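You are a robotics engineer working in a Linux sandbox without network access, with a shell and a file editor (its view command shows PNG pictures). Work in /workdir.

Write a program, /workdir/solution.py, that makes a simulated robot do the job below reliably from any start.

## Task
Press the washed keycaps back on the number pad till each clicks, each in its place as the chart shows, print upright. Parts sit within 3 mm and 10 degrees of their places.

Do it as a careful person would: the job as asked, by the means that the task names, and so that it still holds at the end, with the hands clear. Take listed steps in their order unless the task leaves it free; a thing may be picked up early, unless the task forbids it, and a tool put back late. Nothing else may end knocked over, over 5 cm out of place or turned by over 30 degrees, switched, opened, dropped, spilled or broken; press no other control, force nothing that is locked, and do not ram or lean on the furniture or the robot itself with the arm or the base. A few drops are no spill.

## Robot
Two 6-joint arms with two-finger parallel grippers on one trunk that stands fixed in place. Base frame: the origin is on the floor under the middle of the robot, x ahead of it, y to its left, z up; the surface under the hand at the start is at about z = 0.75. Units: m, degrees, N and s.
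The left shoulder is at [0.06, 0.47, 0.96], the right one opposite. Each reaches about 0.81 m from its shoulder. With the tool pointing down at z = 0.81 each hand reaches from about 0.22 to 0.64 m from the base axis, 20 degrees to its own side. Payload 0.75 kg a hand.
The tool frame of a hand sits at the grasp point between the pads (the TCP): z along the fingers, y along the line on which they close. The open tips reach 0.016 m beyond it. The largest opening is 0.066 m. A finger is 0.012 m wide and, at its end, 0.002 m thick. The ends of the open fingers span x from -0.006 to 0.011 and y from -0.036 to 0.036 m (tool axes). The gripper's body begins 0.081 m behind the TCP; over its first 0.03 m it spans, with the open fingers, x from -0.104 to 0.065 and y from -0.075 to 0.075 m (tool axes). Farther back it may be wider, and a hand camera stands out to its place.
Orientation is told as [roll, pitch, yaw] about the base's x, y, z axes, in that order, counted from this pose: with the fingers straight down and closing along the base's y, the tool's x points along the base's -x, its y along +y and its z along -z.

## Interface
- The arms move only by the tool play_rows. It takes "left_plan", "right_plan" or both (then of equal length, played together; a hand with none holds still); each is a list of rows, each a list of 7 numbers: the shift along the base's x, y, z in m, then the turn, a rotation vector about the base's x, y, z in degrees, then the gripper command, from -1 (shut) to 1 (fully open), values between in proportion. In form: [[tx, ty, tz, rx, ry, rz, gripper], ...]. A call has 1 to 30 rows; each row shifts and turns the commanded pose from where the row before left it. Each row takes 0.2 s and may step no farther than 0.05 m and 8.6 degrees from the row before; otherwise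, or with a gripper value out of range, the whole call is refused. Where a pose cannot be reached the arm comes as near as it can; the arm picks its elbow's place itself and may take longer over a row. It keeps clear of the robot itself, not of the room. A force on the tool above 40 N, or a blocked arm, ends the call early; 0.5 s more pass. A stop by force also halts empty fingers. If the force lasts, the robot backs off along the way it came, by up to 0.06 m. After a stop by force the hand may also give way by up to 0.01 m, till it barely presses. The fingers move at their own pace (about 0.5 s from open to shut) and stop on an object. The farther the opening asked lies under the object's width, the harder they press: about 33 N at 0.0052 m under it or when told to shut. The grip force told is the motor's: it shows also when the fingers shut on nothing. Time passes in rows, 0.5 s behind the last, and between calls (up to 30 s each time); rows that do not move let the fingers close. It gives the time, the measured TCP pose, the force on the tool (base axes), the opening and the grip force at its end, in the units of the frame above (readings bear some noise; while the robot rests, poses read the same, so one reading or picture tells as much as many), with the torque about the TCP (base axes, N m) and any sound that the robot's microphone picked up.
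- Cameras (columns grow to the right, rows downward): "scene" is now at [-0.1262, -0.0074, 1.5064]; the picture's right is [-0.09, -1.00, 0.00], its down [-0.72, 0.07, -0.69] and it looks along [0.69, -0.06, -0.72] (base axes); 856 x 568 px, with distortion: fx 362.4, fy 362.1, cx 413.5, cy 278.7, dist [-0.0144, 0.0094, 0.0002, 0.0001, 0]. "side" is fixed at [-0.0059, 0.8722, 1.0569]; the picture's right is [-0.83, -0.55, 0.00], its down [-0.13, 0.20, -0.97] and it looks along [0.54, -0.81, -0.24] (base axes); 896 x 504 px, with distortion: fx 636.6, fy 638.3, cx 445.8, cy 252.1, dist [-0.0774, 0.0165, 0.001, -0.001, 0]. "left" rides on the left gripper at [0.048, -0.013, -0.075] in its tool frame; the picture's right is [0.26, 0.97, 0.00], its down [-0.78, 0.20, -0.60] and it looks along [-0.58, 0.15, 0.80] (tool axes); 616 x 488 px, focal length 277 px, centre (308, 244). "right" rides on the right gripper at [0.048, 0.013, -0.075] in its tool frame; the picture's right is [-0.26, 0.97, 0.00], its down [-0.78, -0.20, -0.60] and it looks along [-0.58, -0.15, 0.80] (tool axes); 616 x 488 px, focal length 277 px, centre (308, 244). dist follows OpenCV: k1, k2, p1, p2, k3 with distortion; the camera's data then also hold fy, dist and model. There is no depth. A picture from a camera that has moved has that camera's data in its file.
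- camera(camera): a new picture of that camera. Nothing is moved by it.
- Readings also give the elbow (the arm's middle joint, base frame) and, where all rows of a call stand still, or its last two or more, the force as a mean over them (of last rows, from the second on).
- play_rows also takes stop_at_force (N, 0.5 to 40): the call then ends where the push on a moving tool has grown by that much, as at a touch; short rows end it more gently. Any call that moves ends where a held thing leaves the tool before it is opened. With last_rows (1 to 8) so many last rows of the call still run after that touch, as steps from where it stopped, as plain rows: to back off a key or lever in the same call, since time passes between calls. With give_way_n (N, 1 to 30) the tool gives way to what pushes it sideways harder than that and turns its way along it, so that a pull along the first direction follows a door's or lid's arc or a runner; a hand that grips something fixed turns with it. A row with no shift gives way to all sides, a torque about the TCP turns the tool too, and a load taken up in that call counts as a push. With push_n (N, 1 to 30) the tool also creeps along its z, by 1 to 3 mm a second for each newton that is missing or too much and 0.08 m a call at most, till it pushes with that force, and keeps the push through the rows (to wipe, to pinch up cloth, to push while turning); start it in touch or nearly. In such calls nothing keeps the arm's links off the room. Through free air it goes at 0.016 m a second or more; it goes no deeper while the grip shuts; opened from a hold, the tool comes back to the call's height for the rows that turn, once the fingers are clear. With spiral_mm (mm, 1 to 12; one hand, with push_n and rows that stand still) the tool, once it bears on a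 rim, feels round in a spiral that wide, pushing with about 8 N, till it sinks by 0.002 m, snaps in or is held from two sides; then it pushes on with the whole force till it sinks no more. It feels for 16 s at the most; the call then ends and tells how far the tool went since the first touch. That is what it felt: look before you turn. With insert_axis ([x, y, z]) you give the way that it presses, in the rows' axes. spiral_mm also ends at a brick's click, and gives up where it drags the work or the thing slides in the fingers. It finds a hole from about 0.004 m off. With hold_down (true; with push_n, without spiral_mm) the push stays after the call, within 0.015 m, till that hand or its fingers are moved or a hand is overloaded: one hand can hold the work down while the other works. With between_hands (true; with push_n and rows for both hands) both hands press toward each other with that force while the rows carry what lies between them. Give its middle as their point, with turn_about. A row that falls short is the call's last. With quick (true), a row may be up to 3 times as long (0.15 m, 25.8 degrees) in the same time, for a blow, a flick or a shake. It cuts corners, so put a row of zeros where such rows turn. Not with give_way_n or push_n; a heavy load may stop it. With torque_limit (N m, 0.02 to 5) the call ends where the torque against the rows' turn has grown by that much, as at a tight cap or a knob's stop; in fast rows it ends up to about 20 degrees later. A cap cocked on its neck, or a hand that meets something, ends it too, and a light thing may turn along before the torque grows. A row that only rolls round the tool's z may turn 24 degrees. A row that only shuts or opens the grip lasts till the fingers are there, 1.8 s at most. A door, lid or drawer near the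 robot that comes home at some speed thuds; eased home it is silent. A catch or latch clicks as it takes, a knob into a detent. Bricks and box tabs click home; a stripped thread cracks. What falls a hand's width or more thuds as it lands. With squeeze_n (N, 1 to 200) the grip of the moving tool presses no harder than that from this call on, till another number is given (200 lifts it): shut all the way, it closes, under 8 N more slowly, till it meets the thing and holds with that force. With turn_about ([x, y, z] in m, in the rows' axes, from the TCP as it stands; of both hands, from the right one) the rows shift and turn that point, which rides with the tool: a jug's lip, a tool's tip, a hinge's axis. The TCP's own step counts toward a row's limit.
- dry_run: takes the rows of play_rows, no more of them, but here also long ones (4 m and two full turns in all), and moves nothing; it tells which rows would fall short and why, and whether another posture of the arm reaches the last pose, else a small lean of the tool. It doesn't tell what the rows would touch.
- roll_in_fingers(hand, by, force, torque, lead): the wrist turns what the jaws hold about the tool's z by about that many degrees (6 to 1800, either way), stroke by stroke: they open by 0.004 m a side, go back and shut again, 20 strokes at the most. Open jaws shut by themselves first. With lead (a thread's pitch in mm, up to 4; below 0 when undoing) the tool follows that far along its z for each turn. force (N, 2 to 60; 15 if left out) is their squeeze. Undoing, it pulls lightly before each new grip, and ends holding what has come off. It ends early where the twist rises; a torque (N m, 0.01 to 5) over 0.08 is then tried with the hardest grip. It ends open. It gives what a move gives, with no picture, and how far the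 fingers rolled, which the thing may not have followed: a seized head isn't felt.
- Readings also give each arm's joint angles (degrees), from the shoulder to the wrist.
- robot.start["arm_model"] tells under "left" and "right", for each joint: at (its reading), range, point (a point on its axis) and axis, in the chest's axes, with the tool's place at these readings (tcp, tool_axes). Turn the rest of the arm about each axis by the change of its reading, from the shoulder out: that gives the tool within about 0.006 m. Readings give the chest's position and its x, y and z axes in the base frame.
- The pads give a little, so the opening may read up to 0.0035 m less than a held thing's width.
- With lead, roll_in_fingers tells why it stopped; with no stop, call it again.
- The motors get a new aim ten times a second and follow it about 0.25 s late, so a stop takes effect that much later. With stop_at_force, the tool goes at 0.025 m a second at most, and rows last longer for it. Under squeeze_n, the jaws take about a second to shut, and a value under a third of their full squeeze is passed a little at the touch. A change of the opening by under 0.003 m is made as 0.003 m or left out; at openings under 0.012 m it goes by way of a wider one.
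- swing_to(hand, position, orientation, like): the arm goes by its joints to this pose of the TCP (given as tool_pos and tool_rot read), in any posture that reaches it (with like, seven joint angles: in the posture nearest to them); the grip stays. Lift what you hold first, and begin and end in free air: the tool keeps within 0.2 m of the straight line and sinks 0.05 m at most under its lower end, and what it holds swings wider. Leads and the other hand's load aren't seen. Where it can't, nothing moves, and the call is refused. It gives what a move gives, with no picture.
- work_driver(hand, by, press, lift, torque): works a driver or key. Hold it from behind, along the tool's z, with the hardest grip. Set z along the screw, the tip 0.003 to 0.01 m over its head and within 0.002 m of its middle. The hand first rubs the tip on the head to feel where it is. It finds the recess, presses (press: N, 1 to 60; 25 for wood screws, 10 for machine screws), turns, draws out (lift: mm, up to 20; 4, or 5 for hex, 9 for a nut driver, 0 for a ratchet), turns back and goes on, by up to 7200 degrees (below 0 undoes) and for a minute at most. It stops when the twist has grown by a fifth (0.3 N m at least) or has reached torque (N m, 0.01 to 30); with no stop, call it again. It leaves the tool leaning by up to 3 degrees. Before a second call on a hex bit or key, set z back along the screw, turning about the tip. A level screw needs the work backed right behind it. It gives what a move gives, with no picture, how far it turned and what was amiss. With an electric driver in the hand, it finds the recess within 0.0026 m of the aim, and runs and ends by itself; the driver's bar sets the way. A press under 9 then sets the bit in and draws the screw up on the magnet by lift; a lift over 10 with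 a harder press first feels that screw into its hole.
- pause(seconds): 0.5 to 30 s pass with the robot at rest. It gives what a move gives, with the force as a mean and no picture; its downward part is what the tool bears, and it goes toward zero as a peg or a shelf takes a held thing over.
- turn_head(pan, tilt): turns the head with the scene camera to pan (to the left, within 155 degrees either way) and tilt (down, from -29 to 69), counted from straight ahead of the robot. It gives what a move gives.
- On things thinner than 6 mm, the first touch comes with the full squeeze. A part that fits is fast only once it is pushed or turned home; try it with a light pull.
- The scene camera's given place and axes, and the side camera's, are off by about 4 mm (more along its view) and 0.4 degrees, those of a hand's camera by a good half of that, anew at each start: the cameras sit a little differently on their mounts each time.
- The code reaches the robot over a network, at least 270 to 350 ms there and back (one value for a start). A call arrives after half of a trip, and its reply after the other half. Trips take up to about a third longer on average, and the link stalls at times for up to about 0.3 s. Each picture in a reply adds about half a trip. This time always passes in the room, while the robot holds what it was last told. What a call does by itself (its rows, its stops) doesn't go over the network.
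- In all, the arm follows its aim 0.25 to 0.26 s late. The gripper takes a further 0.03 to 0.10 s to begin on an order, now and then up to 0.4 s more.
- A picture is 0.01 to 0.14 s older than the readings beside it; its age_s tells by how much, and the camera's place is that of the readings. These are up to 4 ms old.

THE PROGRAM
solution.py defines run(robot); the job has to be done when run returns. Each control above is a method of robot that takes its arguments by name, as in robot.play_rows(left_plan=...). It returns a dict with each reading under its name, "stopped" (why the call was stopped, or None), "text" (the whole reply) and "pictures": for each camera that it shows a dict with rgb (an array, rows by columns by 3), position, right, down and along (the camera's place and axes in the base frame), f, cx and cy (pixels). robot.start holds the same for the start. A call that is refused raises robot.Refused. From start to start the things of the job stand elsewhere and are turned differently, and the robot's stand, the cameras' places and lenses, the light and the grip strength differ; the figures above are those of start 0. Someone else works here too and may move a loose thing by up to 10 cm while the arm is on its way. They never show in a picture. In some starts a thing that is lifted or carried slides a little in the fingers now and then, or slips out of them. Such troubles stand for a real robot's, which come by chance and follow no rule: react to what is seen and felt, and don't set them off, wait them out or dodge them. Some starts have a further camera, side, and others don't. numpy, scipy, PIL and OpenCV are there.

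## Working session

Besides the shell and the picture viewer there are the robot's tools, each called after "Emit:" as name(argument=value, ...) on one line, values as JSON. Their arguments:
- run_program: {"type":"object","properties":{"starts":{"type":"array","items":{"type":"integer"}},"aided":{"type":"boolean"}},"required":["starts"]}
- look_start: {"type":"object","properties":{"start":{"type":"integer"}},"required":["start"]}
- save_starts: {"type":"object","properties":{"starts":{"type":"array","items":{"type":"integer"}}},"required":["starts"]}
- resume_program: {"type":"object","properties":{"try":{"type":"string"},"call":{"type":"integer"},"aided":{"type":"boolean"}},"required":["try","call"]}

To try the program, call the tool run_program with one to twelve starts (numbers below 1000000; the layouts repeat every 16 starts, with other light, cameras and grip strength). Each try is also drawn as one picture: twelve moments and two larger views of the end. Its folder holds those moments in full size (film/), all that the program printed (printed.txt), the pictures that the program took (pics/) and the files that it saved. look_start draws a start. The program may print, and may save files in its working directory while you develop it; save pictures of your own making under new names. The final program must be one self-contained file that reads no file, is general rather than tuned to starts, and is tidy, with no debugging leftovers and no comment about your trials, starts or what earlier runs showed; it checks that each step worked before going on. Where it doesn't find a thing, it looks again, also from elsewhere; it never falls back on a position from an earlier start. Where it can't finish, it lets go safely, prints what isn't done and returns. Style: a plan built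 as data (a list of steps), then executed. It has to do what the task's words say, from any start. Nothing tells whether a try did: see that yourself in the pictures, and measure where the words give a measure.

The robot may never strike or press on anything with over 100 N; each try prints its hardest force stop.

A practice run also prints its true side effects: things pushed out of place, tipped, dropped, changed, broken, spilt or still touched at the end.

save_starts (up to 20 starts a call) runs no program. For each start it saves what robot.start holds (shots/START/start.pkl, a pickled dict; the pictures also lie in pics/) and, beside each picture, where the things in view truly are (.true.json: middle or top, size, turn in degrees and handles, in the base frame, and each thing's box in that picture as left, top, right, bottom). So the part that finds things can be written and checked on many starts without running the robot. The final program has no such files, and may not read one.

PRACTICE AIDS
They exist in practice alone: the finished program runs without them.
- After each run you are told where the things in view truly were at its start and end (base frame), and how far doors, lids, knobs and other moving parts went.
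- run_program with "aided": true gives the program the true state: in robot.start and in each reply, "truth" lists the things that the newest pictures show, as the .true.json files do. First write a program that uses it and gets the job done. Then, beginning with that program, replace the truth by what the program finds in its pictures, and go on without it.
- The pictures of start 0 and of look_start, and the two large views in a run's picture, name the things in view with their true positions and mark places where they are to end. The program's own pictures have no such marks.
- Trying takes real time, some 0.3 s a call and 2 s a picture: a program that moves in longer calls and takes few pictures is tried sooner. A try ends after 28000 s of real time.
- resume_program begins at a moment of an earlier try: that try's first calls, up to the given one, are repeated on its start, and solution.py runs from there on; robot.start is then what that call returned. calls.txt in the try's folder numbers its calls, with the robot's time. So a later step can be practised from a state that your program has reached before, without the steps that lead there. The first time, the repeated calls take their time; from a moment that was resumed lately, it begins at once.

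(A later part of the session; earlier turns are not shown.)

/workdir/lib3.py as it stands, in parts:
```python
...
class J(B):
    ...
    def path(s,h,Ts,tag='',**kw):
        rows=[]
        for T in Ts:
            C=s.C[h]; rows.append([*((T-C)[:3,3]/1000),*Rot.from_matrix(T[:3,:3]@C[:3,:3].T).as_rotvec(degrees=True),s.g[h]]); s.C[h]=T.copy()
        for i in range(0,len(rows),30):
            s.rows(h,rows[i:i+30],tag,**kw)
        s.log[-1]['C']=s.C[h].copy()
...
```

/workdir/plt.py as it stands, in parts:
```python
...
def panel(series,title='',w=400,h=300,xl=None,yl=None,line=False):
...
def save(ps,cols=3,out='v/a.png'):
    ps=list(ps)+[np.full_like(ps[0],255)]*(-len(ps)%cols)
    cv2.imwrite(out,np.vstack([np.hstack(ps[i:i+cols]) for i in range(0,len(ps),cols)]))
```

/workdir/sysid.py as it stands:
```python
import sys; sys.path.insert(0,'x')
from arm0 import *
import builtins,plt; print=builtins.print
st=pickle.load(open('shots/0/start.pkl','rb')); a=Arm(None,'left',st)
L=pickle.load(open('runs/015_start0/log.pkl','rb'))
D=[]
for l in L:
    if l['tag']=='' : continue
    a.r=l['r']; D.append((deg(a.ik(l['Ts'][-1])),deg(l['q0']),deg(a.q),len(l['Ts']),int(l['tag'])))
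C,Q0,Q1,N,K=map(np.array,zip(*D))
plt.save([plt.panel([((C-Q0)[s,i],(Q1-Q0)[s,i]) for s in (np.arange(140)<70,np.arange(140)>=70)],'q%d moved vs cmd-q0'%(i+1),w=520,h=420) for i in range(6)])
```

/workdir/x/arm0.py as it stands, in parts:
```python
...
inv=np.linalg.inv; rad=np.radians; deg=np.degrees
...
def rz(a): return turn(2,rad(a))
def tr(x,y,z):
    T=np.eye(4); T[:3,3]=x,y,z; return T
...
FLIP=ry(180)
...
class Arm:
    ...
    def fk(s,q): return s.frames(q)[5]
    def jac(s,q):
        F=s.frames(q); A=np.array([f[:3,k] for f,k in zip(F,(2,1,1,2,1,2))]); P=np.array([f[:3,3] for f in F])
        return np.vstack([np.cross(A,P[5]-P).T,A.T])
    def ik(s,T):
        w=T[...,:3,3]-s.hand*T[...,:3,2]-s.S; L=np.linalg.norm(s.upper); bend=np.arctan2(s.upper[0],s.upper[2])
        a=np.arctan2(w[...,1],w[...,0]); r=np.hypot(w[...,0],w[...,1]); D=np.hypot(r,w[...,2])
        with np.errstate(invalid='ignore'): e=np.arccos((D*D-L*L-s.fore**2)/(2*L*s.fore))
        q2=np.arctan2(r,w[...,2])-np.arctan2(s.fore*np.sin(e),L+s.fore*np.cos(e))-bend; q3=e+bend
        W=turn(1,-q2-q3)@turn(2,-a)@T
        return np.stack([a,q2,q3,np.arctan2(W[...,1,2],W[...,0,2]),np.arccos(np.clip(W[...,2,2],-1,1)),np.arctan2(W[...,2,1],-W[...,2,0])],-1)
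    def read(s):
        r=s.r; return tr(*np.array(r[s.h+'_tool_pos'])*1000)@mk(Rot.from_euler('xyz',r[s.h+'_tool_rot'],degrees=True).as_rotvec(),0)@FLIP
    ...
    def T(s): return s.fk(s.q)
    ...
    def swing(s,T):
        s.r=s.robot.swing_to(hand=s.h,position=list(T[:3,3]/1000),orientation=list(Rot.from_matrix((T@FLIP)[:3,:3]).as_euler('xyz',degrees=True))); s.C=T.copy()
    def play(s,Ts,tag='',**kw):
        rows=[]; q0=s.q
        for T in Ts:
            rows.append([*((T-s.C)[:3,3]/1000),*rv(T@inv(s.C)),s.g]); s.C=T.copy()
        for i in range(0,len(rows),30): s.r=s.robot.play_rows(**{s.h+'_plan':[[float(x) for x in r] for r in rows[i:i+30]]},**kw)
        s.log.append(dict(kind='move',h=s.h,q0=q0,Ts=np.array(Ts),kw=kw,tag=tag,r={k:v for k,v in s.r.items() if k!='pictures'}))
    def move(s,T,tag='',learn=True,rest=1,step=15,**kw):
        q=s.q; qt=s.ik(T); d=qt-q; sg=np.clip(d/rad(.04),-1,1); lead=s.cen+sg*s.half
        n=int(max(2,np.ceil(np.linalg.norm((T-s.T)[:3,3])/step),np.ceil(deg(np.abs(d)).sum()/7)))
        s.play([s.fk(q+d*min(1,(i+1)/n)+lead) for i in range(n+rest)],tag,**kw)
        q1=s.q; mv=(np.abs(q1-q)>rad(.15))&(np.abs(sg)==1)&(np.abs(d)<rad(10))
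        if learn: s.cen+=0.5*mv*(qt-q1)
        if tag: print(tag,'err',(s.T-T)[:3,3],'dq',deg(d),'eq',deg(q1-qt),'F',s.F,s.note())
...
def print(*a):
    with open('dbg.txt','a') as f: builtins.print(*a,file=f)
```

View /workdir/v/a.png

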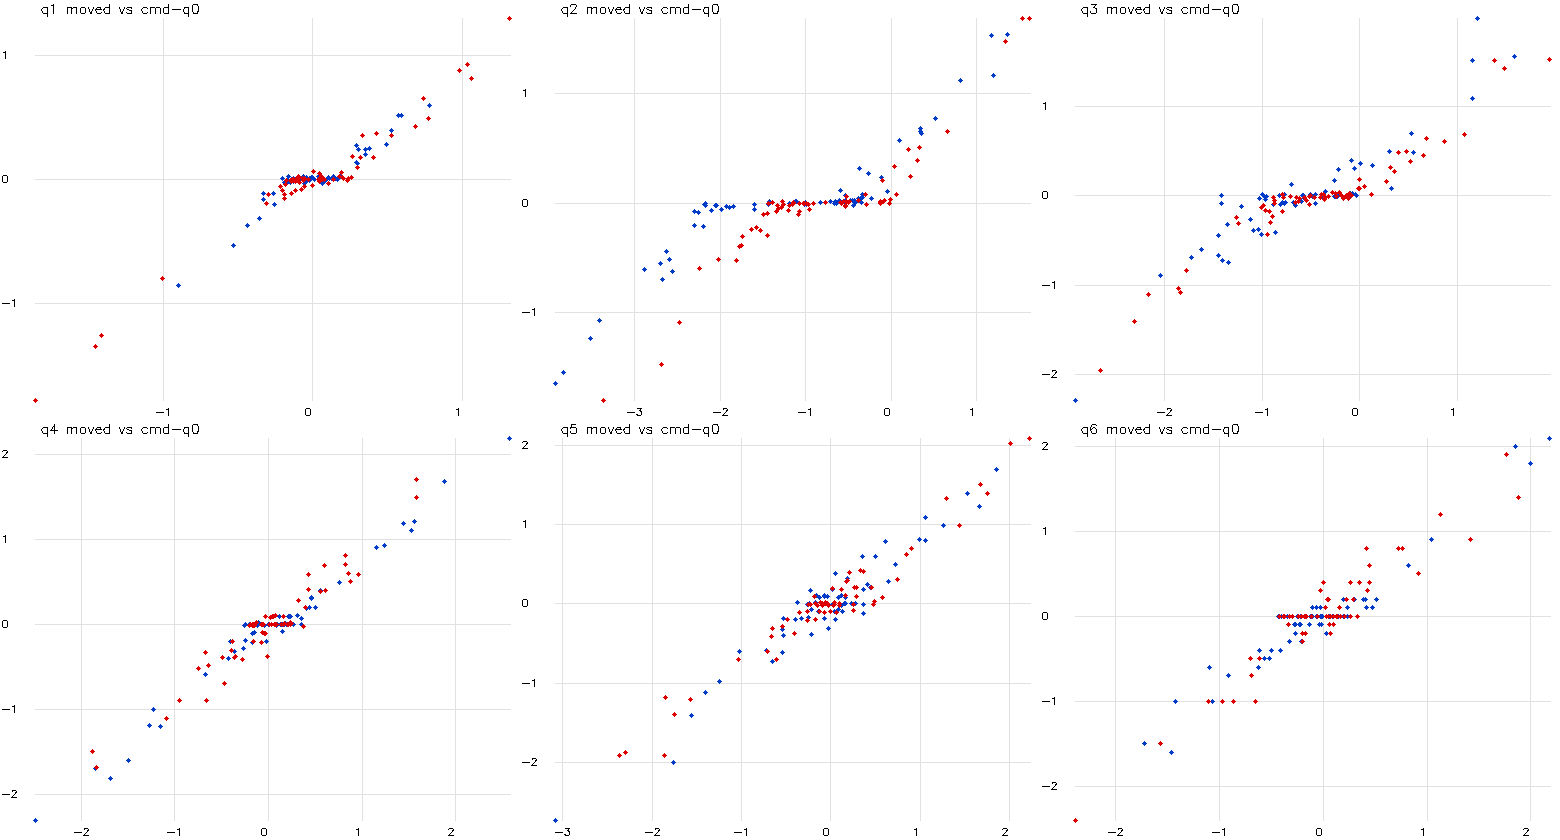

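```bash
cd /workdir && cat >> sysid.py <<'E'
t=np.arange(140)
ps=[]
for i in (0,2,3,4,5,1):
    mv=(Q1-Q0)[:,i]
    ps.append(plt.panel([(t[m],(C-Q1)[m,i]) for m in (mv>.15,mv<-.15,np.abs(mv)<=.15)],'q%d cmd-q1 vs call (blue +, red -, green still)'%(i+1),w=780,h=300))
plt.save(ps,2)
np.set_printoptions(precision=2)
for k in range(0,36): print(K[k],N[k],C[k]-C[0],'|',Q1[k]-Q0[k],'|',C[k]-Q1[k])
E
python3 sysid.py
```

```text
0 1 [0. 0. 0. 0. 0. 0.] | [-0.02  1.12 -0.69  1.19 -0.6  -0.1 ] | [ 0.09 -0.32 -1.03  0.25 -0.11 -0.13]
1 4 [-0.05  0.05 -0.38  0.2   0.03 -0.14] | [ 0.03  0.27 -0.72  0.31  0.09 -0.1 ] | [ 0.01 -0.54 -0.68  0.15 -0.17 -0.17]
2 2 [-0.05  0.05 -0.38  0.2   0.03 -0.14] | [-0.    0.02 -0.07 -0.    0.02  0.  ] | [ 0.02 -0.56 -0.61  0.15 -0.18 -0.17]
3 4 [-0.42 -1.99 -0.03 -1.64 -0.33 -0.48] | [-0.32 -0.52  0.17 -1.81 -0.61 -0.5 ] | [-0.04 -2.08 -0.44  0.11  0.07 -0.01]
4 1 [-0.29 -2.21 -0.04 -1.25  0.04 -0.3 ] | [-0.01 -0.08  0.02  0.2   0.2   0.  ] | [ 0.1  -2.22 -0.46  0.3   0.24  0.17]
5 2 [-0.4  -2.55  0.33 -1.24 -0.26 -0.2 ] | [ 0.01 -0.63  0.4   0.1  -0.19  0.4 ] | [-0.02 -1.93 -0.49  0.21  0.12 -0.13]
6 2 [-0.4  -2.55  0.33 -1.24 -0.26 -0.2 ] | [-0.01 -0.03 -0.01  0.1   0.1  -0.1 ] | [-0.01 -1.9  -0.47  0.11  0.02 -0.03]
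0 4 [ 0.2  -0.13 -0.31 -1.26  0.44 -1.08] | [ 0.51  0.77 -0.27  0.    0.49 -0.7 ] | [ 0.08 -0.26 -0.85  0.09  0.23 -0.21]
1 4 [ 0.27  0.22 -0.24 -1.45  0.71 -1.08] | [ 0.    0.58 -0.02  0.    0.6  -0.3 ] | [ 0.15 -0.48 -0.76 -0.1  -0.09  0.09]
2 2 [ 0.27  0.22 -0.24 -1.45  0.71 -1.08] | [ 0.    0.02 -0.08  0.    0.01  0.  ] | [ 0.14 -0.5  -0.68 -0.11 -0.11  0.09]
3 2 [ 0.48 -3.21  2.03 -0.8   1.43 -0.7 ] | [ 0.2  -1.65  1.56  0.4   0.79  0.1 ] | [ 0.15 -2.28  0.02  0.15 -0.18  0.37]
4 4 [ 0.33 -3.63  2.31 -0.51  1.73 -0.72] | [ 0.01 -0.56  0.5   0.2  -0.02  0.4 ] | [-0.02 -2.14 -0.19  0.23  0.14 -0.05]
5 2 [ 0.22 -4.12  2.43 -0.33  2.   -0.89] | [-0.02 -0.44  0.03  0.19  0.24 -0.1 ] | [-0.11 -2.19 -0.1   0.22  0.16 -0.12]
6 1 [ 0.22 -4.12  2.43 -0.33  2.   -0.89] | [-0.   -0.01 -0.02 -0.    0.09  0.  ] | [-0.11 -2.18 -0.08  0.22  0.08 -0.12]
0 4 [ 0.26 -0.58  2.46 -2.39  0.51  1.41] | [ 0.02  1.54  0.3  -1.69 -1.12  2.1 ] | [-0.09 -0.19 -0.36 -0.15 -0.29  0.08]
1 2 [ 0.3  -1.06  2.6  -2.06  0.77  1.72] | [ 0.02 -0.    0.29  0.01 -0.31  0.2 ] | [-0.06 -0.66 -0.51  0.18  0.28  0.19]
2 1 [ 0.3  -1.06  2.6  -2.06  0.77  1.72] | [0.   0.01 0.01 0.   0.   0.  ] | [-0.06 -0.67 -0.52  0.18  0.27  0.19]
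3 2 [-0.53 -0.73  0.2  -0.35 -0.75  1.21] | [-0.86  0.08 -2.29  1.68 -0.98 -0.3 ] | [-0.04 -0.42 -0.63  0.2  -0.27 -0.02]
4 2 [-0.7  -0.85  0.06 -0.2  -1.    1.12] | [ 0.01  0.01 -0.09  0.   -0.39  0.1 ] | [-0.21 -0.56 -0.69  0.35 -0.13 -0.21]
5 1 [-0.82 -0.93 -0.26 -0.09 -1.1   1.3 ] | [-0.16  0.01 -0.43  0.31  0.17  0.  ] | [-0.17 -0.64 -0.57  0.15 -0.4  -0.03]
6 2 [-0.82 -0.93 -0.26 -0.09 -1.1   1.3 ] | [-0.01  0.    0.   -0.   -0.2   0.1 ] | [-0.16 -0.64 -0.58  0.15 -0.2  -0.13]
0 2 [-0.16 -0.33  1.46 -0.42  0.09  0.36] | [ 0.28  0.11  1.51 -0.11  0.81 -1.  ] | [ 0.21 -0.15 -0.37 -0.07  0.18 -0.07]
1 4 [-0.31  0.16  1.26 -0.61 -0.25  0.17] | [-0.03  0.68 -0.01 -0.01  0.1  -0.2 ] | [ 0.09 -0.34 -0.56 -0.25 -0.26 -0.06]
2 4 [-0.31  0.16  1.26 -0.61 -0.25  0.17] | [-0.    0.05 -0.03 -0.   -0.01  0.  ] | [ 0.09 -0.39 -0.53 -0.25 -0.25 -0.06]
3 1 [ 0.37 -3.29  0.7  -1.58  1.06  0.1 ] | [ 0.59 -1.55 -0.38 -1.    1.09 -0.1 ] | [ 0.19 -2.29 -0.71 -0.22 -0.03 -0.03]
4 2 [ 0.54 -3.06  0.59 -1.62  0.95 -0.21] | [ 0.24 -0.02 -0.1  -0.29 -0.09  0.  ] | [ 0.12 -2.04 -0.71  0.02 -0.05 -0.34]
5 4 [ 0.39 -3.28  0.44 -1.77  1.01  0.16] | [-0.01 -0.08 -0.41 -0.    0.18 -0.2 ] | [-0.02 -2.17 -0.45 -0.12 -0.17  0.23]
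6 4 [ 0.39 -3.28  0.44 -1.77  1.01  0.16] | [ 0.   -0.   -0.08  0.    0.02  0.  ] | [-0.03 -2.17 -0.37 -0.12 -0.19  0.23]
0 2 [ 0.56 -0.76  1.36 -0.09  1.13  0.23] | [0.02 0.66 0.49 1.21 0.11 0.2 ] | [ 0.12 -0.31  0.06  0.35 -0.18  0.1 ]
1 1 [ 0.55 -1.05  1.06 -0.09  1.36  0.07] | [ 0.01  0.12 -0.01  0.    0.38  0.1 ] | [ 0.11 -0.72 -0.22  0.35 -0.33 -0.16]
2 4 [ 0.55 -1.05  1.06 -0.09  1.36  0.07] | [ 0.02  0.02  0.03  0.07 -0.18  0.  ] | [ 0.09 -0.73 -0.24  0.28 -0.15 -0.16]
3 4 [ 0.03 -3.21  2.46 -1.64 -0.05  1.27] | [-0.37 -0.61  1.09 -1.19 -1.4   0.9 ] | [-0.07 -2.28  0.06 -0.08 -0.16  0.14]
4 2 [-0.16 -2.97  2.21 -1.73 -0.26  1.54] | [-0.2  -0.02  0.   -0.    0.01  0.1 ] | [-0.05 -2.02 -0.19 -0.17 -0.39  0.31]
5 2 [ 0.08 -2.85  2.37 -1.71 -0.42  1.46] | [ 0.02 -0.04  0.   -0.09 -0.32  0.1 ] | [ 0.17 -1.85 -0.04 -0.06 -0.22  0.13]
6 4 [ 0.08 -2.85  2.37 -1.71 -0.42  1.46] | [-0.   -0.03  0.02 -0.   -0.07  0.  ] | [ 0.17 -1.82 -0.06 -0.06 -0.15  0.13]
0 4 [-0.62  0.15  1.84 -1.77  0.99 -0.13] | [-0.54  1.53  0.01 -0.01  0.99 -1.6 ] | [ 0.   -0.36 -0.59 -0.1   0.27  0.14]
```

View /workdir/v/a.png

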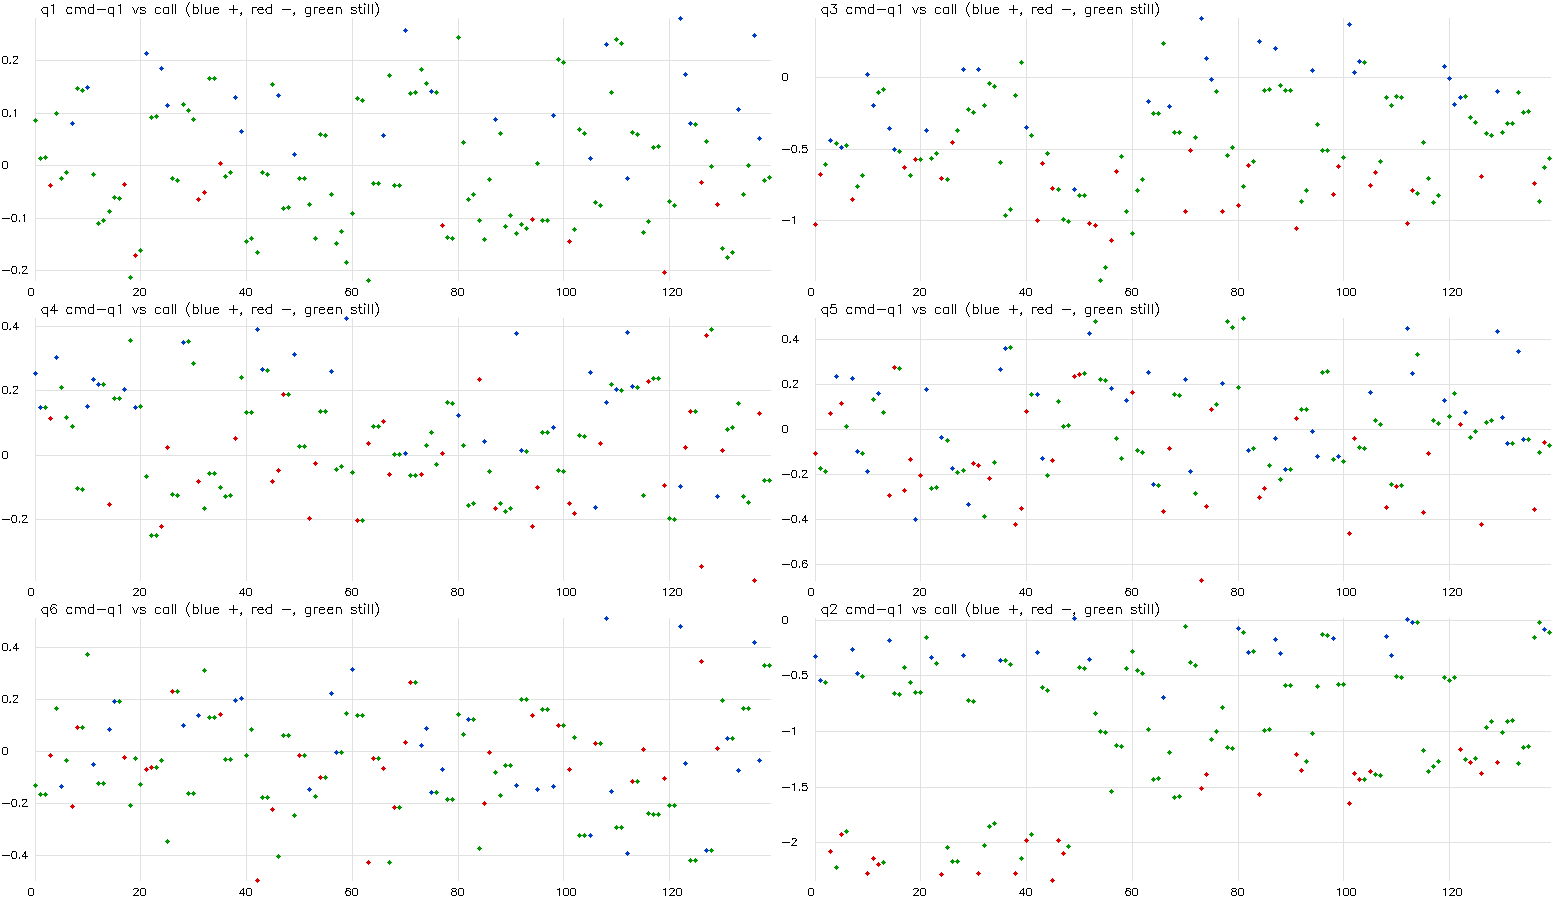

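```bash
cd /workdir && cat > sysid2.py <<'E'
exec(open('sysid.py').read().split("plt.save")[0])
ps=[]
for s in (slice(0,70),slice(70,140)):
  for i in (3,4,5): ps.append(plt.panel([(C[s,i],Q1[s,i])],'q%d vs cmd'%(i+1),w=520,h=420))
plt.save(ps)
R=C-Q1; ch=np.isin(K,(0,1,3,4,5)); mv=Q1-Q0
dC=np.vstack([np.zeros(6),np.diff(C,axis=0)])
for s in (np.arange(140)<70,np.arange(140)>=70):
    m=ch&s; m[[0,70]]=False
    X=np.array([R[m,i]-np.polyval(np.polyfit(np.clip(mv[m,i]/.1,-1,1),R[m,i],1),np.clip(mv[m,i]/.1,-1,1)) for i in range(6)])
    print(X.std(1)); print(np.corrcoef(X))
    print('vs dC'); print(np.corrcoef(np.vstack([X,dC[m].T]))[:6,6:])
E
python3 sysid2.py
```

```text
[0.09 0.35 0.3  0.14 0.23 0.19]
[[ 1.   -0.4   0.19 -0.35 -0.28  0.29]
 [-0.4   1.   -0.64 -0.06  0.49 -0.03]
 [ 0.19 -0.64  1.    0.14 -0.71  0.12]
 [-0.35 -0.06  0.14  1.   -0.07 -0.3 ]
 [-0.28  0.49 -0.71 -0.07  1.   -0.23]
 [ 0.29 -0.03  0.12 -0.3  -0.23  1.  ]]
vs dC
[[ 0.13 -0.18  0.06 -0.12 -0.04 -0.15]
 [-0.12  0.07 -0.01  0.19  0.14 -0.01]
 [ 0.05 -0.18  0.13 -0.11 -0.19  0.06]
 [ 0.08  0.03  0.13  0.31 -0.04 -0.08]
 [-0.1   0.14 -0.03  0.07  0.42 -0.21]
 [-0.07 -0.15  0.06 -0.04 -0.08  0.25]]
[0.1  0.25 0.18 0.17 0.21 0.23]
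[[ 1.    0.05  0.24 -0.13 -0.24  0.29]
 [ 0.05  1.   -0.38 -0.12  0.15  0.19]
 [ 0.24 -0.38  1.   -0.14 -0.67  0.07]
 [-0.13 -0.12 -0.14  1.    0.4  -0.57]
 [-0.24  0.15 -0.67  0.4   1.   -0.21]
 [ 0.29  0.19  0.07 -0.57 -0.21  1.  ]]
vs dC
[[ 0.13  0.21  0.07 -0.02 -0.2   0.13]
 [ 0.01  0.23 -0.18  0.08  0.02  0.08]
 [ 0.07 -0.05  0.23 -0.28 -0.11 -0.03]
 [ 0.21 -0.02 -0.17  0.37  0.21  0.09]
 [ 0.03  0.07 -0.16  0.45  0.38  0.07]
 [ 0.05  0.21  0.06 -0.16 -0.27  0.39]]
```

View /workdir/v/a.png

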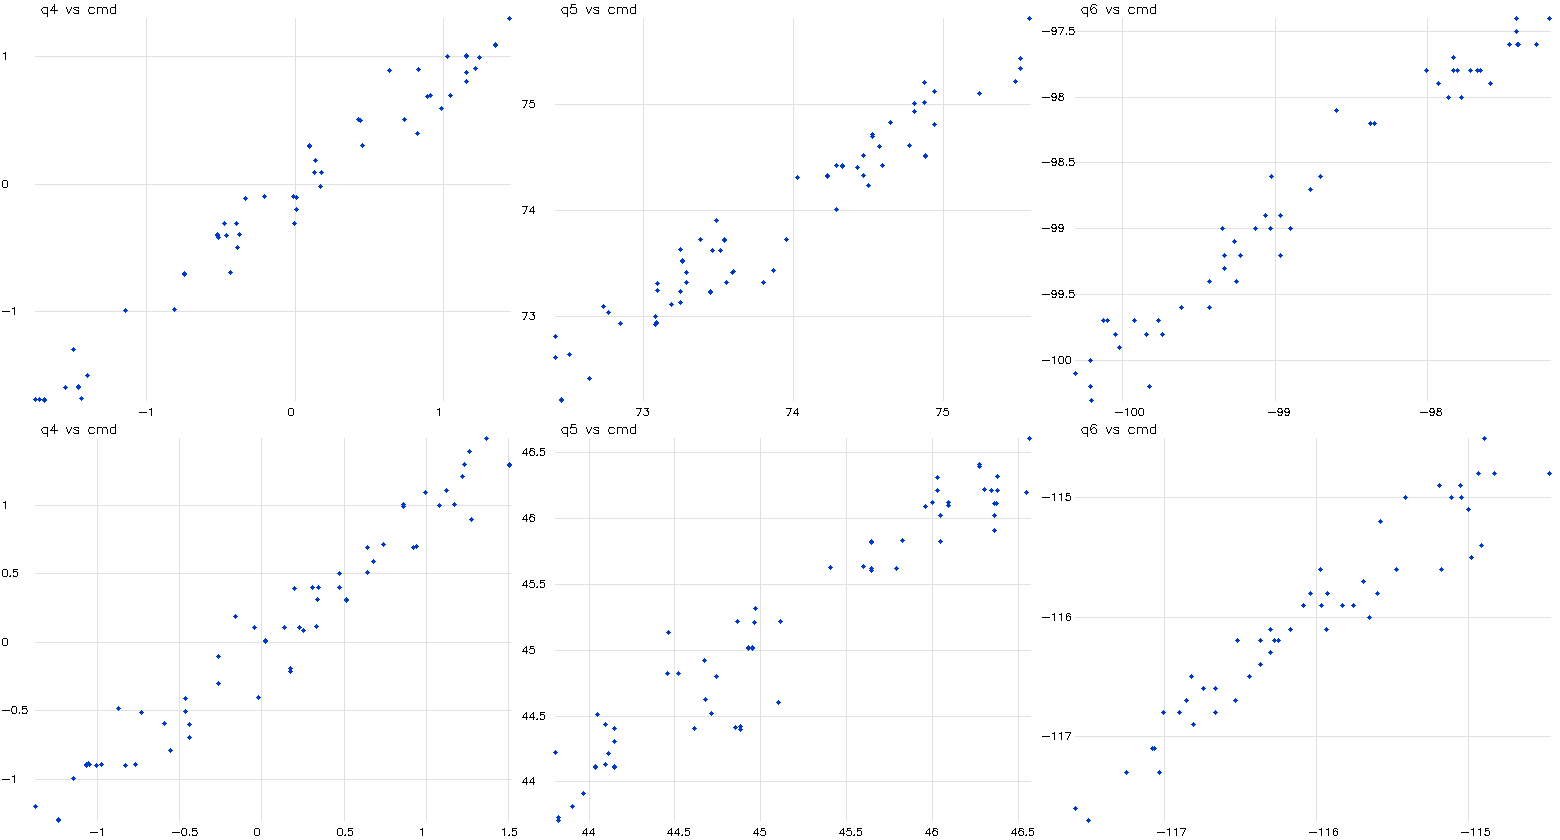

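```bash
cd /workdir && cat > body.py <<'E'
def run(robot):
  h='left'; b=Arm(robot,h); rng=np.random.default_rng(1)
  try:
    b.swing(tr(330,250,950)@FLIP)
    b.move(tr(380,380,830)@rz(100)@FLIP); C=b.fk(b.q+b.cen); b.play([C]*3); q0=b.q
    def t(tag,Ts,**kw):
        b.play(Ts,tag,**kw); print(tag,'cmd',deg(b.ik(b.C)-q0-b.cen),'q',deg(b.q-q0),(b.T-b.fk(q0))[:3,3])
    for k in range(8): t('tiny',[tr(.001*(k+1),0,0)@C]*2)
    for k in range(8): t('small',[tr(.1*(k+1),0,0)@C]*2)
    for k in range(8): t('roll',[C@rz(.1*(k+1))]*2)
    for k in range(8): t('roll1',[C@rz(1.*(k+1))]*2)
    for k in range(8): t('back',[C@rz(8),C,C])
    for k in range(8): t('slow',[C@rz(3)]+[C@rz(3*.6**i) for i in range(1,10)]+[C])
    for k in range(6): t('force',[C@rz(3)@tr(0,0,-.5),C,C],stop_at_force=30)
  finally: pickle.dump(b.log,open('log.pkl','wb'))
E
cat x/arm0.py body.py > solution.py
```

```text
(no output)
```

Emit:
run_program(starts=[0], aided=true)

```text
start 0: the program ran to its end; ended at 93 s after 57 calls; force stops 0; side effects: none; picture: runs/016_start0/film.png
truly, at the start (base frame, m): number pad middle [0.454, 0.139, 0.758], turned -14.0 degrees; lock keycap middle [0.465, 0.353, 0.76], turned -102.0 degrees; slash keycap middle [0.386, -0.116, 0.76], turned -88.0 degrees; star keycap middle [0.523, 0.482, 0.76], turned -101.0 degrees; minus keycap middle [0.445, -0.112, 0.76], turned -17.0 degrees; seven keycap middle [0.386, -0.179, 0.76], turned -97.0 degrees; eight keycap middle [0.506, -0.235, 0.76], turned -77.0 degrees; nine keycap middle [0.404, 0.414, 0.76], turned 168.0 degrees; plus keycap middle [0.522, 0.411, 0.76], turned -104.0 degrees; four keycap middle [0.443, -0.175, 0.76], turned -86.0 degrees; five keycap middle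 [0.468, 0.484, 0.76], turned -96.0 degrees; six keycap middle [0.448, -0.238, 0.76], turned 4.0 degrees; one keycap middle [0.5, -0.172, 0.76], turned -65.0 degrees; two keycap middle [0.408, 0.481, 0.76], turned -68.0 degrees; three keycap middle [0.467, 0.417, 0.76], turned -177.0 degrees; enter keycap middle [0.523, 0.351, 0.76], turned -75.0 degrees
truly, at the end (base frame, m): number pad middle [0.454, 0.139, 0.758], turned -14.0 degrees; lock keycap middle [0.465, 0.353, 0.76], turned -102.0 degrees; slash keycap middle [0.386, -0.116, 0.76], turned -88.0 degrees; star keycap middle [0.523, 0.482, 0.76], turned -101.0 degrees; minus keycap middle [0.445, -0.112, 0.76], turned -17.0 degrees; seven keycap middle [0.386, -0.179, 0.76], turned -97.0 degrees; eight keycap middle [0.506, -0.235, 0.76], turned -77.0 degrees; nine keycap middle [0.404, 0.414, 0.76], turned 168.0 degrees; plus keycap middle [0.522, 0.411, 0.76], turned -104.0 degrees; four keycap middle [0.443, -0.175, 0.76], turned -86.0 degrees; five keycap middle [0.468, 0.484, 0.76], turned -96.0 degrees; six keycap middle [0.448, -0.238, 0.76], turned 4.0 degrees; one keycap middle [0.5, -0.172, 0.76], turned -65.0 degrees; two keycap middle [0.408, 0.481, 0.76], turned -68.0 degrees; three keycap middle [0.467, 0.417, 0.76], turned -177.0 degrees; enter keycap middle [0.523, 0.351, 0.76], turned -75.0 degrees
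```

```bash
cd /workdir && cat runs/016_start0/dbg.txt | cut -c1-260
```

```text
tiny cmd [-0.12 -0.09  0.01  0.29  0.   -0.1 ] q [-0.    0.01 -0.07 -0.    0.01  0.  ] [ 0.4  -0.12  0.2 ]
tiny cmd [-0.12 -0.09  0.01  0.29  0.   -0.1 ] q [-0.01 -0.06 -0.06 -0.    0.01  0.  ] [ 0.54 -0.19  0.57]
tiny cmd [-0.12 -0.09  0.01  0.29  0.   -0.1 ] q [-0.01 -0.06 -0.09 -0.01 -0.01  0.  ] [ 0.76 -0.32  0.69]
tiny cmd [-0.12 -0.09  0.01  0.29  0.   -0.1 ] q [-0.01 -0.08 -0.11 -0.   -0.01  0.  ] [ 0.92 -0.33  0.84]
tiny cmd [-0.12 -0.08  0.01  0.29  0.   -0.1 ] q [-0.02 -0.07 -0.16 -0.01  0.01  0.  ] [ 1.2  -0.45  1.  ]
tiny cmd [-0.12 -0.08  0.01  0.29  0.   -0.1 ] q [-0.01 -0.08 -0.18 -0.    0.    0.  ] [ 1.35 -0.46  1.09]
tiny cmd [-0.12 -0.08  0.01  0.29  0.   -0.1 ] q [-0.   -0.09 -0.18 -0.    0.01  0.  ] [ 1.38 -0.41  1.2 ]
tiny cmd [-0.12 -0.08  0.01  0.29  0.   -0.1 ] q [-0.01 -0.1  -0.19 -0.    0.01  0.  ] [ 1.47 -0.48  1.28]
small cmd [-0.12 -0.07 -0.01  0.29  0.01 -0.1 ] q [-0.01 -0.16 -0.17 -0.    0.    0.  ] [ 1.52 -0.48  1.57]
small cmd [-0.11 -0.06 -0.03  0.29  0.01 -0.09] q [-0.01 -0.15 -0.23 -0.01  0.03  0.  ] [ 1.79 -0.6   1.74]
small cmd [-0.11 -0.04 -0.06  0.29  0.02 -0.09] q [-0.01 -0.16 -0.24 -0.    0.02  0.  ] [ 1.94 -0.6   1.83]
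small cmd [-0.1  -0.03 -0.08  0.29  0.03 -0.08] q [-0.01 -0.17 -0.25 -0.01  0.02  0.  ] [ 2.04 -0.68  1.96]
small cmd [-0.1  -0.02 -0.1   0.29  0.04 -0.08] q [-0.02 -0.18 -0.29 -0.01  0.1   0.  ] [ 2.01 -0.71  2.11]
small cmd [-0.09 -0.   -0.12  0.29  0.04 -0.07] q [-0.02 -0.18 -0.3  -0.01  0.1   0.  ] [ 2.09 -0.72  2.18]
small cmd [-0.09  0.01 -0.14  0.29  0.05 -0.07] q [-0.02 -0.17 -0.35 -0.01  0.12  0.  ] [ 2.35 -0.77  2.29]
small cmd [-0.08  0.03 -0.16  0.29  0.06 -0.06] q [-0.02 -0.18 -0.36 -0.01  0.12  0.  ] [ 2.45 -0.85  2.42]
roll cmd [-0.12 -0.09  0.01  0.29  0.    0.  ] q [-0.   -0.2  -0.36  0.2   0.13  0.  ] [ 2.6  -0.24  2.51]
roll cmd [-0.12 -0.09  0.01  0.29  0.    0.1 ] q [-0.03 -0.2  -0.36  0.29  0.12  0.  ] [ 2.69 -0.22  2.54]
roll cmd [-0.12 -0.09  0.01  0.29  0.    0.2 ] q [-0.03 -0.26 -0.34  0.29  0.12  0.  ] [ 2.67 -0.21  2.81]
roll cmd [-0.12 -0.09  0.01  0.29  0.    0.3 ] q [-0.03 -0.27 -0.34  0.29  0.12  0.  ] [ 2.69 -0.22  2.87]
roll cmd [-0.12 -0.09  0.01  0.29  0.    0.4 ] q [-0.04 -0.27 -0.35  0.28  0.12  0.  ] [ 2.76 -0.28  2.89]
roll cmd [-0.12 -0.09  0.01  0.29  0.    0.5 ] q [-0.02 -0.3  -0.35  0.39 -0.07  0.  ] [ 3.52 -0.15  3.05]
roll cmd [-0.12 -0.09  0.01  0.29  0.    0.6 ] q [-0.12 -0.3  -0.37  0.39  0.02  0.  ] [ 3.24 -0.65  3.15]
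roll cmd [-0.12 -0.09  0.01  0.29  0.    0.7 ] q [-0.12 -0.29 -0.36 -0.01  0.03  0.8 ] [ 2.8  -1.56  3.05]
roll1 cmd [-0.12 -0.09  0.01  0.29  0.    0.9 ] q [-0.12 -0.3  -0.36 -0.01  0.03  0.8 ] [ 2.82 -1.57  3.11]
roll1 cmd [-0.12 -0.09  0.01  0.29  0.    1.9 ] q [-0.12 -0.31 -0.36  0.09  0.03  1.6 ] [ 2.93 -1.29  3.17]
roll1 cmd [-0.12 -0.09  0.01  0.29  0.    2.9 ] q [-0.12 -0.29 -0.36  0.29  0.02  2.3 ] [ 3.07 -0.86  3.07]
roll1 cmd [-0.12 -0.09  0.01  0.29  0.    3.9 ] q [-0.12 -0.3  -0.37  0.39  0.02  3.4 ] [ 3.17 -0.65  3.14]
roll1 cmd [-0.12 -0.09  0.01  0.29  0.    4.9 ] q [-0.14 -0.37 -0.36 -0.02  0.02  5.2 ] [ 2.95 -1.75  3.49]
roll1 cmd [-0.12 -0.09  0.01  0.29  0.    5.9 ] q [-0.14 -0.36 -0.38  0.08  0.1   5.9 ] [ 2.93 -1.44  3.56]
roll1 cmd [-0.12 -0.09  0.01  0.29  0.    6.9 ] q [-0.14 -0.37 -0.39  0.18  0.1   6.7 ] [ 3.03 -1.24  3.62]
roll1 cmd [-0.12 -0.09  0.01  0.29  0.    7.9 ] q [-0.13 -0.37 -0.38  0.29  0.1   7.2 ] [ 3.06 -0.9   3.6 ]
back cmd [-0.12 -0.09  0.01  0.29  0.   -0.1 ] q [-0.12 -0.37 -0.38 -0.01  0.1   0.1 ] [ 2.92 -1.6   3.62]
back cmd [-0.12 -0.09  0.01  0.29  0.   -0.1 ] q [-0.12 -0.37 -0.38 -0.01  0.1   0.1 ] [ 2.92 -1.6   3.62]
back cmd [-0.12 -0.09  0.01  0.29  0.   -0.1 ] q [-0.12 -0.39 -0.4   0.39  0.1  -0.1 ] [ 3.31 -0.7   3.76]
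back cmd [-0.12 -0.09  0.01  0.29  0.   -0.1 ] q [-0.12 -0.37 -0.39  0.09  0.1   0.4 ] [ 3.01 -1.33  3.62]
back cmd [-0.12 -0.09  0.01  0.29  0.   -0.1 ] q [-0.1  -0.38 -0.39 -0.    0.1   0.4 ] [ 3.   -1.48  3.68]
back cmd [-0.12 -0.09  0.01  0.29  0.   -0.1 ] q [-0.12 -0.37 -0.38  0.29  0.1   0.2 ] [ 3.05 -0.84  3.6 ]
back cmd [-0.12 -0.09  0.01  0.29  0.   -0.1 ] q [-0.11 -0.37 -0.38  0.1   0.1   0.2 ] [ 2.94 -1.26  3.6 ]
back cmd [-0.12 -0.09  0.01  0.29  0.   -0.1 ] q [-0.21 -0.37 -0.38  0.5   0.1  -0.2 ] [ 3.11 -0.87  3.61]
slow cmd [-0.12 -0.09  0.01  0.29  0.   -0.1 ] q [-0.2  -0.38 -0.38  0.3   0.1   0.  ] [ 3.01 -1.3   3.67]
slow cmd [-0.12 -0.09  0.01  0.29  0.   -0.1 ] q [-0.2  -0.38 -0.39  0.5   0.1  -0.3 ] [ 3.19 -0.88  3.69]
slow cmd [-0.12 -0.09  0.01  0.29  0.   -0.1 ] q [-0.19 -0.4  -0.38  0.2   0.01 -0.1 ] [ 3.27 -1.56  3.77]
slow cmd [-0.12 -0.09  0.01  0.29  0.   -0.1 ] q [-0.2  -0.4  -0.36  0.5   0.02 -0.4 ] [ 3.26 -0.85  3.66]
slow cmd [-0.12 -0.09  0.01  0.29  0.   -0.1 ] q [-0.2  -0.4  -0.35  0.3   0.03 -0.2 ] [ 3.09 -1.34  3.65]
slow cmd [-0.12 -0.09  0.01  0.29  0.   -0.1 ] q [-0.13 -0.45 -0.33  0.49  0.02 -0.3 ] [ 3.29 -0.44  3.86]
slow cmd [-0.12 -0.09  0.01  0.29  0.   -0.1 ] q [-0.12 -0.45 -0.33  0.49  0.02 -0.4 ] [ 3.29 -0.38  3.85]
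slow cmd [-0.12 -0.09  0.01  0.29  0.   -0.1 ] q [-0.19 -0.48 -0.26  0.61 -0.08 -0.5 ] [ 3.2  -0.49  3.76]
force cmd [-0.12 -0.09  0.01  0.29  0.   -0.1 ] q [-0.2  -0.48 -0.26  0.5  -0.08 -0.1 ] [ 3.11 -0.83  3.76]
force cmd [-0.12 -0.09  0.01  0.29  0.   -0.1 ] q [-0.19 -0.47 -0.27  0.3  -0.09  0.  ] [ 3.06 -1.26  3.78]
force cmd [-0.12 -0.09  0.01  0.29  0.   -0.1 ] q [-0.2  -0.47 -0.27  0.3  -0.09  0.2 ] [ 3.06 -1.32  3.79]
force cmd [-0.12 -0.09  0.01  0.29  0.   -0.1 ] q [-0.2  -0.47 -0.27  0.6  -0.09 -0.2 ] [ 3.26 -0.61  3.79]
force cmd [-0.12 -0.09  0.01  0.29  0.   -0.1 ] q [-0.18 -0.48 -0.25  0.41 -0.18 -0.2 ] [ 3.33 -1.02  3.74]
force cmd [-0.12 -0.09  0.01  0.29  0.   -0.1 ] q [-0.21 -0.47 -0.23  0.4  -0.27  0.  ] [ 3.43 -1.23  3.63]
```

```bash
cd /workdir && cat > sysid3.py <<'E'
import sys; sys.path.insert(0,'x')
from arm0 import *
import builtins,itertools; print=builtins.print
st=pickle.load(open('shots/0/start.pkl','rb')); a=Arm(None,'left',st)
def load(f,sel):
    L=pickle.load(open(f,'rb'))[sel]; out=[]
    for l in L:
        a.r=l['r']; out.append((a.ik(l['Ts']),a.q))
    return out
D1=load('runs/016_start0/log.pkl',slice(1,42)); D2=load('runs/015_start0/log.pkl',slice(1,71)); D3=load('runs/015_start0/log.pkl',slice(72,142))
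def sim(D,lam,tp,trr,w,ticks,gain):
    J=a.jac(D[0][0][-1]); J[:3]/=1000; W=np.r_[1,1,1,w,w,w]; Jw=J*W[:,None]; G=gain*Jw.T@inv(Jw@Jw.T+lam**2*np.eye(6))*W
    c=D[0][0][-1]; q=c.copy(); E=[]
    for Cs,qm in D[1:]:
        for cn in Cs:
            for k in range(ticks):
                t=c+(cn-c)*(k+1)/ticks
                for it in range(30):
                    e=J@(t-q)
                    if e[:3]@e[:3]<tp*tp and e[3:]@e[3:]<trr*trr: break
                    q=q+G@e
            c=cn
        E.append(deg(qm-q)[3:])
    E=np.array(E); return E-np.median(E,0)
if __name__=='__main__':
  res=[]
  for p in itertools.product((.02,.03,.05,.08,.12),(.0005,.001,.0015,.002),(.005,.01,.02),(.3,.5,1),(1,2,4),(.5,1)):
    s=[np.abs(sim(D,*p)).mean() for D in (D1,D2,D3)]; res.append((np.mean(s),p,np.round(s,3)))
  res.sort(key=lambda r:r[0])
  for r in res[:15]: print(r)
  print([np.abs(sim(D,.001,1e-6,1e-6,1,1,1)).mean() for D in (D1,D2,D3)])
E
OMP_NUM_THREADS=1 python3 sysid3.py
```

```text
(np.float64(0.12131146893189958), (0.03, 0.002, 0.01, 1, 4, 0.5), array([0.1 , 0.13, 0.14]))
(np.float64(0.12171581119765662), (0.02, 0.002, 0.01, 0.5, 4, 0.5), array([0.1 , 0.13, 0.14]))
(np.float64(0.12204322098869813), (0.03, 0.0015, 0.01, 0.3, 2, 0.5), array([0.1 , 0.13, 0.13]))
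(np.float64(0.12210179409006076), (0.02, 0.002, 0.01, 0.3, 4, 0.5), array([0.1 , 0.13, 0.14]))
(np.float64(0.12236517751186267), (0.03, 0.002, 0.01, 0.5, 4, 0.5), array([0.1 , 0.13, 0.14]))
(np.float64(0.12277947692641823), (0.05, 0.0015, 0.01, 0.5, 2, 0.5), array([0.1 , 0.13, 0.14]))
(np.float64(0.12296026440043491), (0.03, 0.002, 0.01, 0.3, 4, 0.5), array([0.1 , 0.13, 0.14]))
(np.float64(0.12296883751148642), (0.03, 0.002, 0.01, 0.3, 2, 0.5), array([0.1 , 0.13, 0.14]))
(np.float64(0.1231989068461341), (0.02, 0.0015, 0.01, 0.5, 4, 0.5), array([0.1 , 0.13, 0.14]))
(np.float64(0.12323718760881046), (0.03, 0.0015, 0.01, 1, 4, 0.5), array([0.1 , 0.13, 0.14]))
(np.float64(0.12357190886723256), (0.05, 0.0015, 0.005, 0.3, 4, 0.5), array([0.1 , 0.14, 0.14]))
(np.float64(0.12378952522808369), (0.02, 0.0015, 0.01, 0.3, 4, 0.5), array([0.1 , 0.13, 0.14]))
(np.float64(0.12421457006830498), (0.08, 0.002, 0.01, 1, 4, 0.5), array([0.1 , 0.13, 0.14]))
(np.float64(0.12423758124817617), (0.03, 0.0015, 0.01, 0.5, 4, 0.5), array([0.1 , 0.13, 0.14]))
(np.float64(0.12424351621740286), (0.05, 0.0015, 0.005, 0.3, 2, 0.5), array([0.1 , 0.13, 0.14]))
[np.float64(0.12222989017507117), np.float64(0.16178038820771196), np.float64(0.16730835167387875)]
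```

```bash
cd /workdir && cat > body.py <<'E'
def run(robot):
  h='left'; b=Arm(robot,h); rng=np.random.default_rng(1)
  try:
    b.swing(tr(330,250,950)@FLIP)
    b.move(tr(480,130,850)@rz(60)@FLIP); q0=b.q; c0=q0+rad([0,-1.25,-.55,0,0,0]); b.play([b.fk(c0)]*3)
    e2=rad(np.array([0,1,0,0,0,0.])); e6=rad(np.array([0,0,0,0,0,1.]))
    for mode in 'ABCDE':
      E=[]
      for k in range(12):
        c=c0+rad(rng.uniform(-1,1,6)*[0,0,0,.6,.6,.6])
        if mode=='A': Q=[c]*3
        if mode=='B': Q=[c+.5*e2,c-.5*e2,c+.5*e2,c-.5*e2,c,c]
        if mode=='C': Q=[c-.6*e2,c-.3*e2,c,c+.3*e2,c+.6*e2,c+.6*e2]
        if mode=='D': Q=[c+4*e6,c-4*e6,c+4*e6,c,c]
        if mode=='E': Q=[c+.6*e2*(-1)**i for i in range(12)]+[c,c]
        b.play(b.fk(np.array(Q)),mode); E.append(np.r_[deg(b.q-c),(b.T-b.fk(c))[:3,3]])
      E=np.array(E); print(mode,'mean',E.mean(0),'std',E.std(0),'diffstd',np.diff(E,axis=0).std(0)/1.41)
  finally: pickle.dump(b.log,open('log.pkl','wb'))
E
cat x/arm0.py body.py > solution.py
```

```text
(no output)
```

Emit:
run_program(starts=[0], aided=true)

```text
start 0: the program ran to its end; ended at 141 s after 63 calls; force stops 0; side effects: none; picture: runs/017_start0/film.png
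truly, at the start (base frame, m): number pad middle [0.454, 0.139, 0.758], turned -14.0 degrees; lock keycap middle [0.465, 0.353, 0.76], turned -102.0 degrees; slash keycap middle [0.386, -0.116, 0.76], turned -88.0 degrees; star keycap middle [0.523, 0.482, 0.76], turned -101.0 degrees; minus keycap middle [0.445, -0.112, 0.76], turned -17.0 degrees; seven keycap middle [0.386, -0.179, 0.76], turned -97.0 degrees; eight keycap middle [0.506, -0.235, 0.76], turned -77.0 degrees; nine keycap middle [0.404, 0.414, 0.76], turned 168.0 degrees; plus keycap middle [0.522, 0.411, 0.76], turned -104.0 degrees; four keycap middle [0.443, -0.175, 0.76], turned -86.0 degrees; five keycap middle [0.468, 0.484, 0.76], turned -96.0 degrees; six keycap middle [0.448, -0.238, 0.76], turned 4.0 degrees; one keycap middle [0.5, -0.172, 0.76], turned -65.0 degrees; two keycap middle [0.408, 0.481, 0.76], turned -68.0 degrees; three keycap middle [0.467, 0.417, 0.76], turned -177.0 degrees; enter keycap middle [0.523, 0.351, 0.76], turned -75.0 degrees
truly, at the end (base frame, m): number pad middle [0.454, 0.139, 0.758], turned -14.0 degrees; lock keycap middle [0.465, 0.353, 0.76], turned -102.0 degrees; slash keycap middle [0.386, -0.116, 0.76], turned -88.0 degrees; star keycap middle [0.523, 0.482, 0.76], turned -101.0 degrees; minus keycap middle [0.445, -0.112, 0.76], turned -17.0 degrees; seven keycap middle [0.386, -0.179, 0.76], turned -97.0 degrees; eight keycap middle [0.506, -0.235, 0.76], turned -77.0 degrees; nine keycap middle [0.404, 0.414, 0.76], turned 168.0 degrees; plus keycap middle [0.522, 0.411, 0.76], turned -104.0 degrees; four keycap middle [0.443, -0.175, 0.76], turned -86.0 degrees; five keycap middle [0.468, 0.484, 0.76], turned -96.0 degrees; six keycap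 middle [0.448, -0.238, 0.76], turned 4.0 degrees; one keycap middle [0.5, -0.172, 0.76], turned -65.0 degrees; two keycap middle [0.408, 0.481, 0.76], turned -68.0 degrees; three keycap middle [0.467, 0.417, 0.76], turned -177.0 degrees; enter keycap middle [0.523, 0.351, 0.76], turned -75.0 degrees
```

```bash
cd /workdir && cat runs/017_start0/dbg.txt | cut -c1-260
```

```text
A mean [ -0.     1.18   0.54  -0.05  -0.06  -0.04  -3.65   2.71 -13.92] std [0.01 0.03 0.04 0.14 0.27 0.14 0.83 0.62 0.37] diffstd [0.01 0.01 0.02 0.15 0.32 0.09 0.99 0.65 0.1 ]
B mean [ -0.01   1.08   0.51  -0.1   -0.07   0.01  -3.5    2.29 -12.77] std [0.01 0.03 0.09 0.09 0.1  0.09 0.47 0.28 0.53] diffstd [0.01 0.01 0.04 0.09 0.09 0.1  0.38 0.2  0.16]
C mean [ -0.02   1.19   0.47  -0.08  -0.28  -0.04  -2.95   1.85 -13.69] std [0.02 0.06 0.08 0.07 0.14 0.12 0.4  0.49 0.77] diffstd [0.02 0.01 0.04 0.06 0.11 0.13 0.32 0.36 0.24]
D mean [ -0.1    1.25   0.32   0.09  -0.13  -0.01  -3.06   1.61 -13.53] std [0.02 0.02 0.06 0.09 0.17 0.16 0.56 0.47 0.43] diffstd [0.01 0.01 0.03 0.1  0.22 0.17 0.72 0.42 0.17]
E mean [ -0.15   1.2    0.18   0.    -0.14  -0.17  -2.89   0.51 -12.3 ] std [0.02 0.02 0.08 0.07 0.17 0.08 0.5  0.42 0.39] diffstd [0.01 0.02 0.05 0.06 0.17 0.1  0.49 0.35 0.21]
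```

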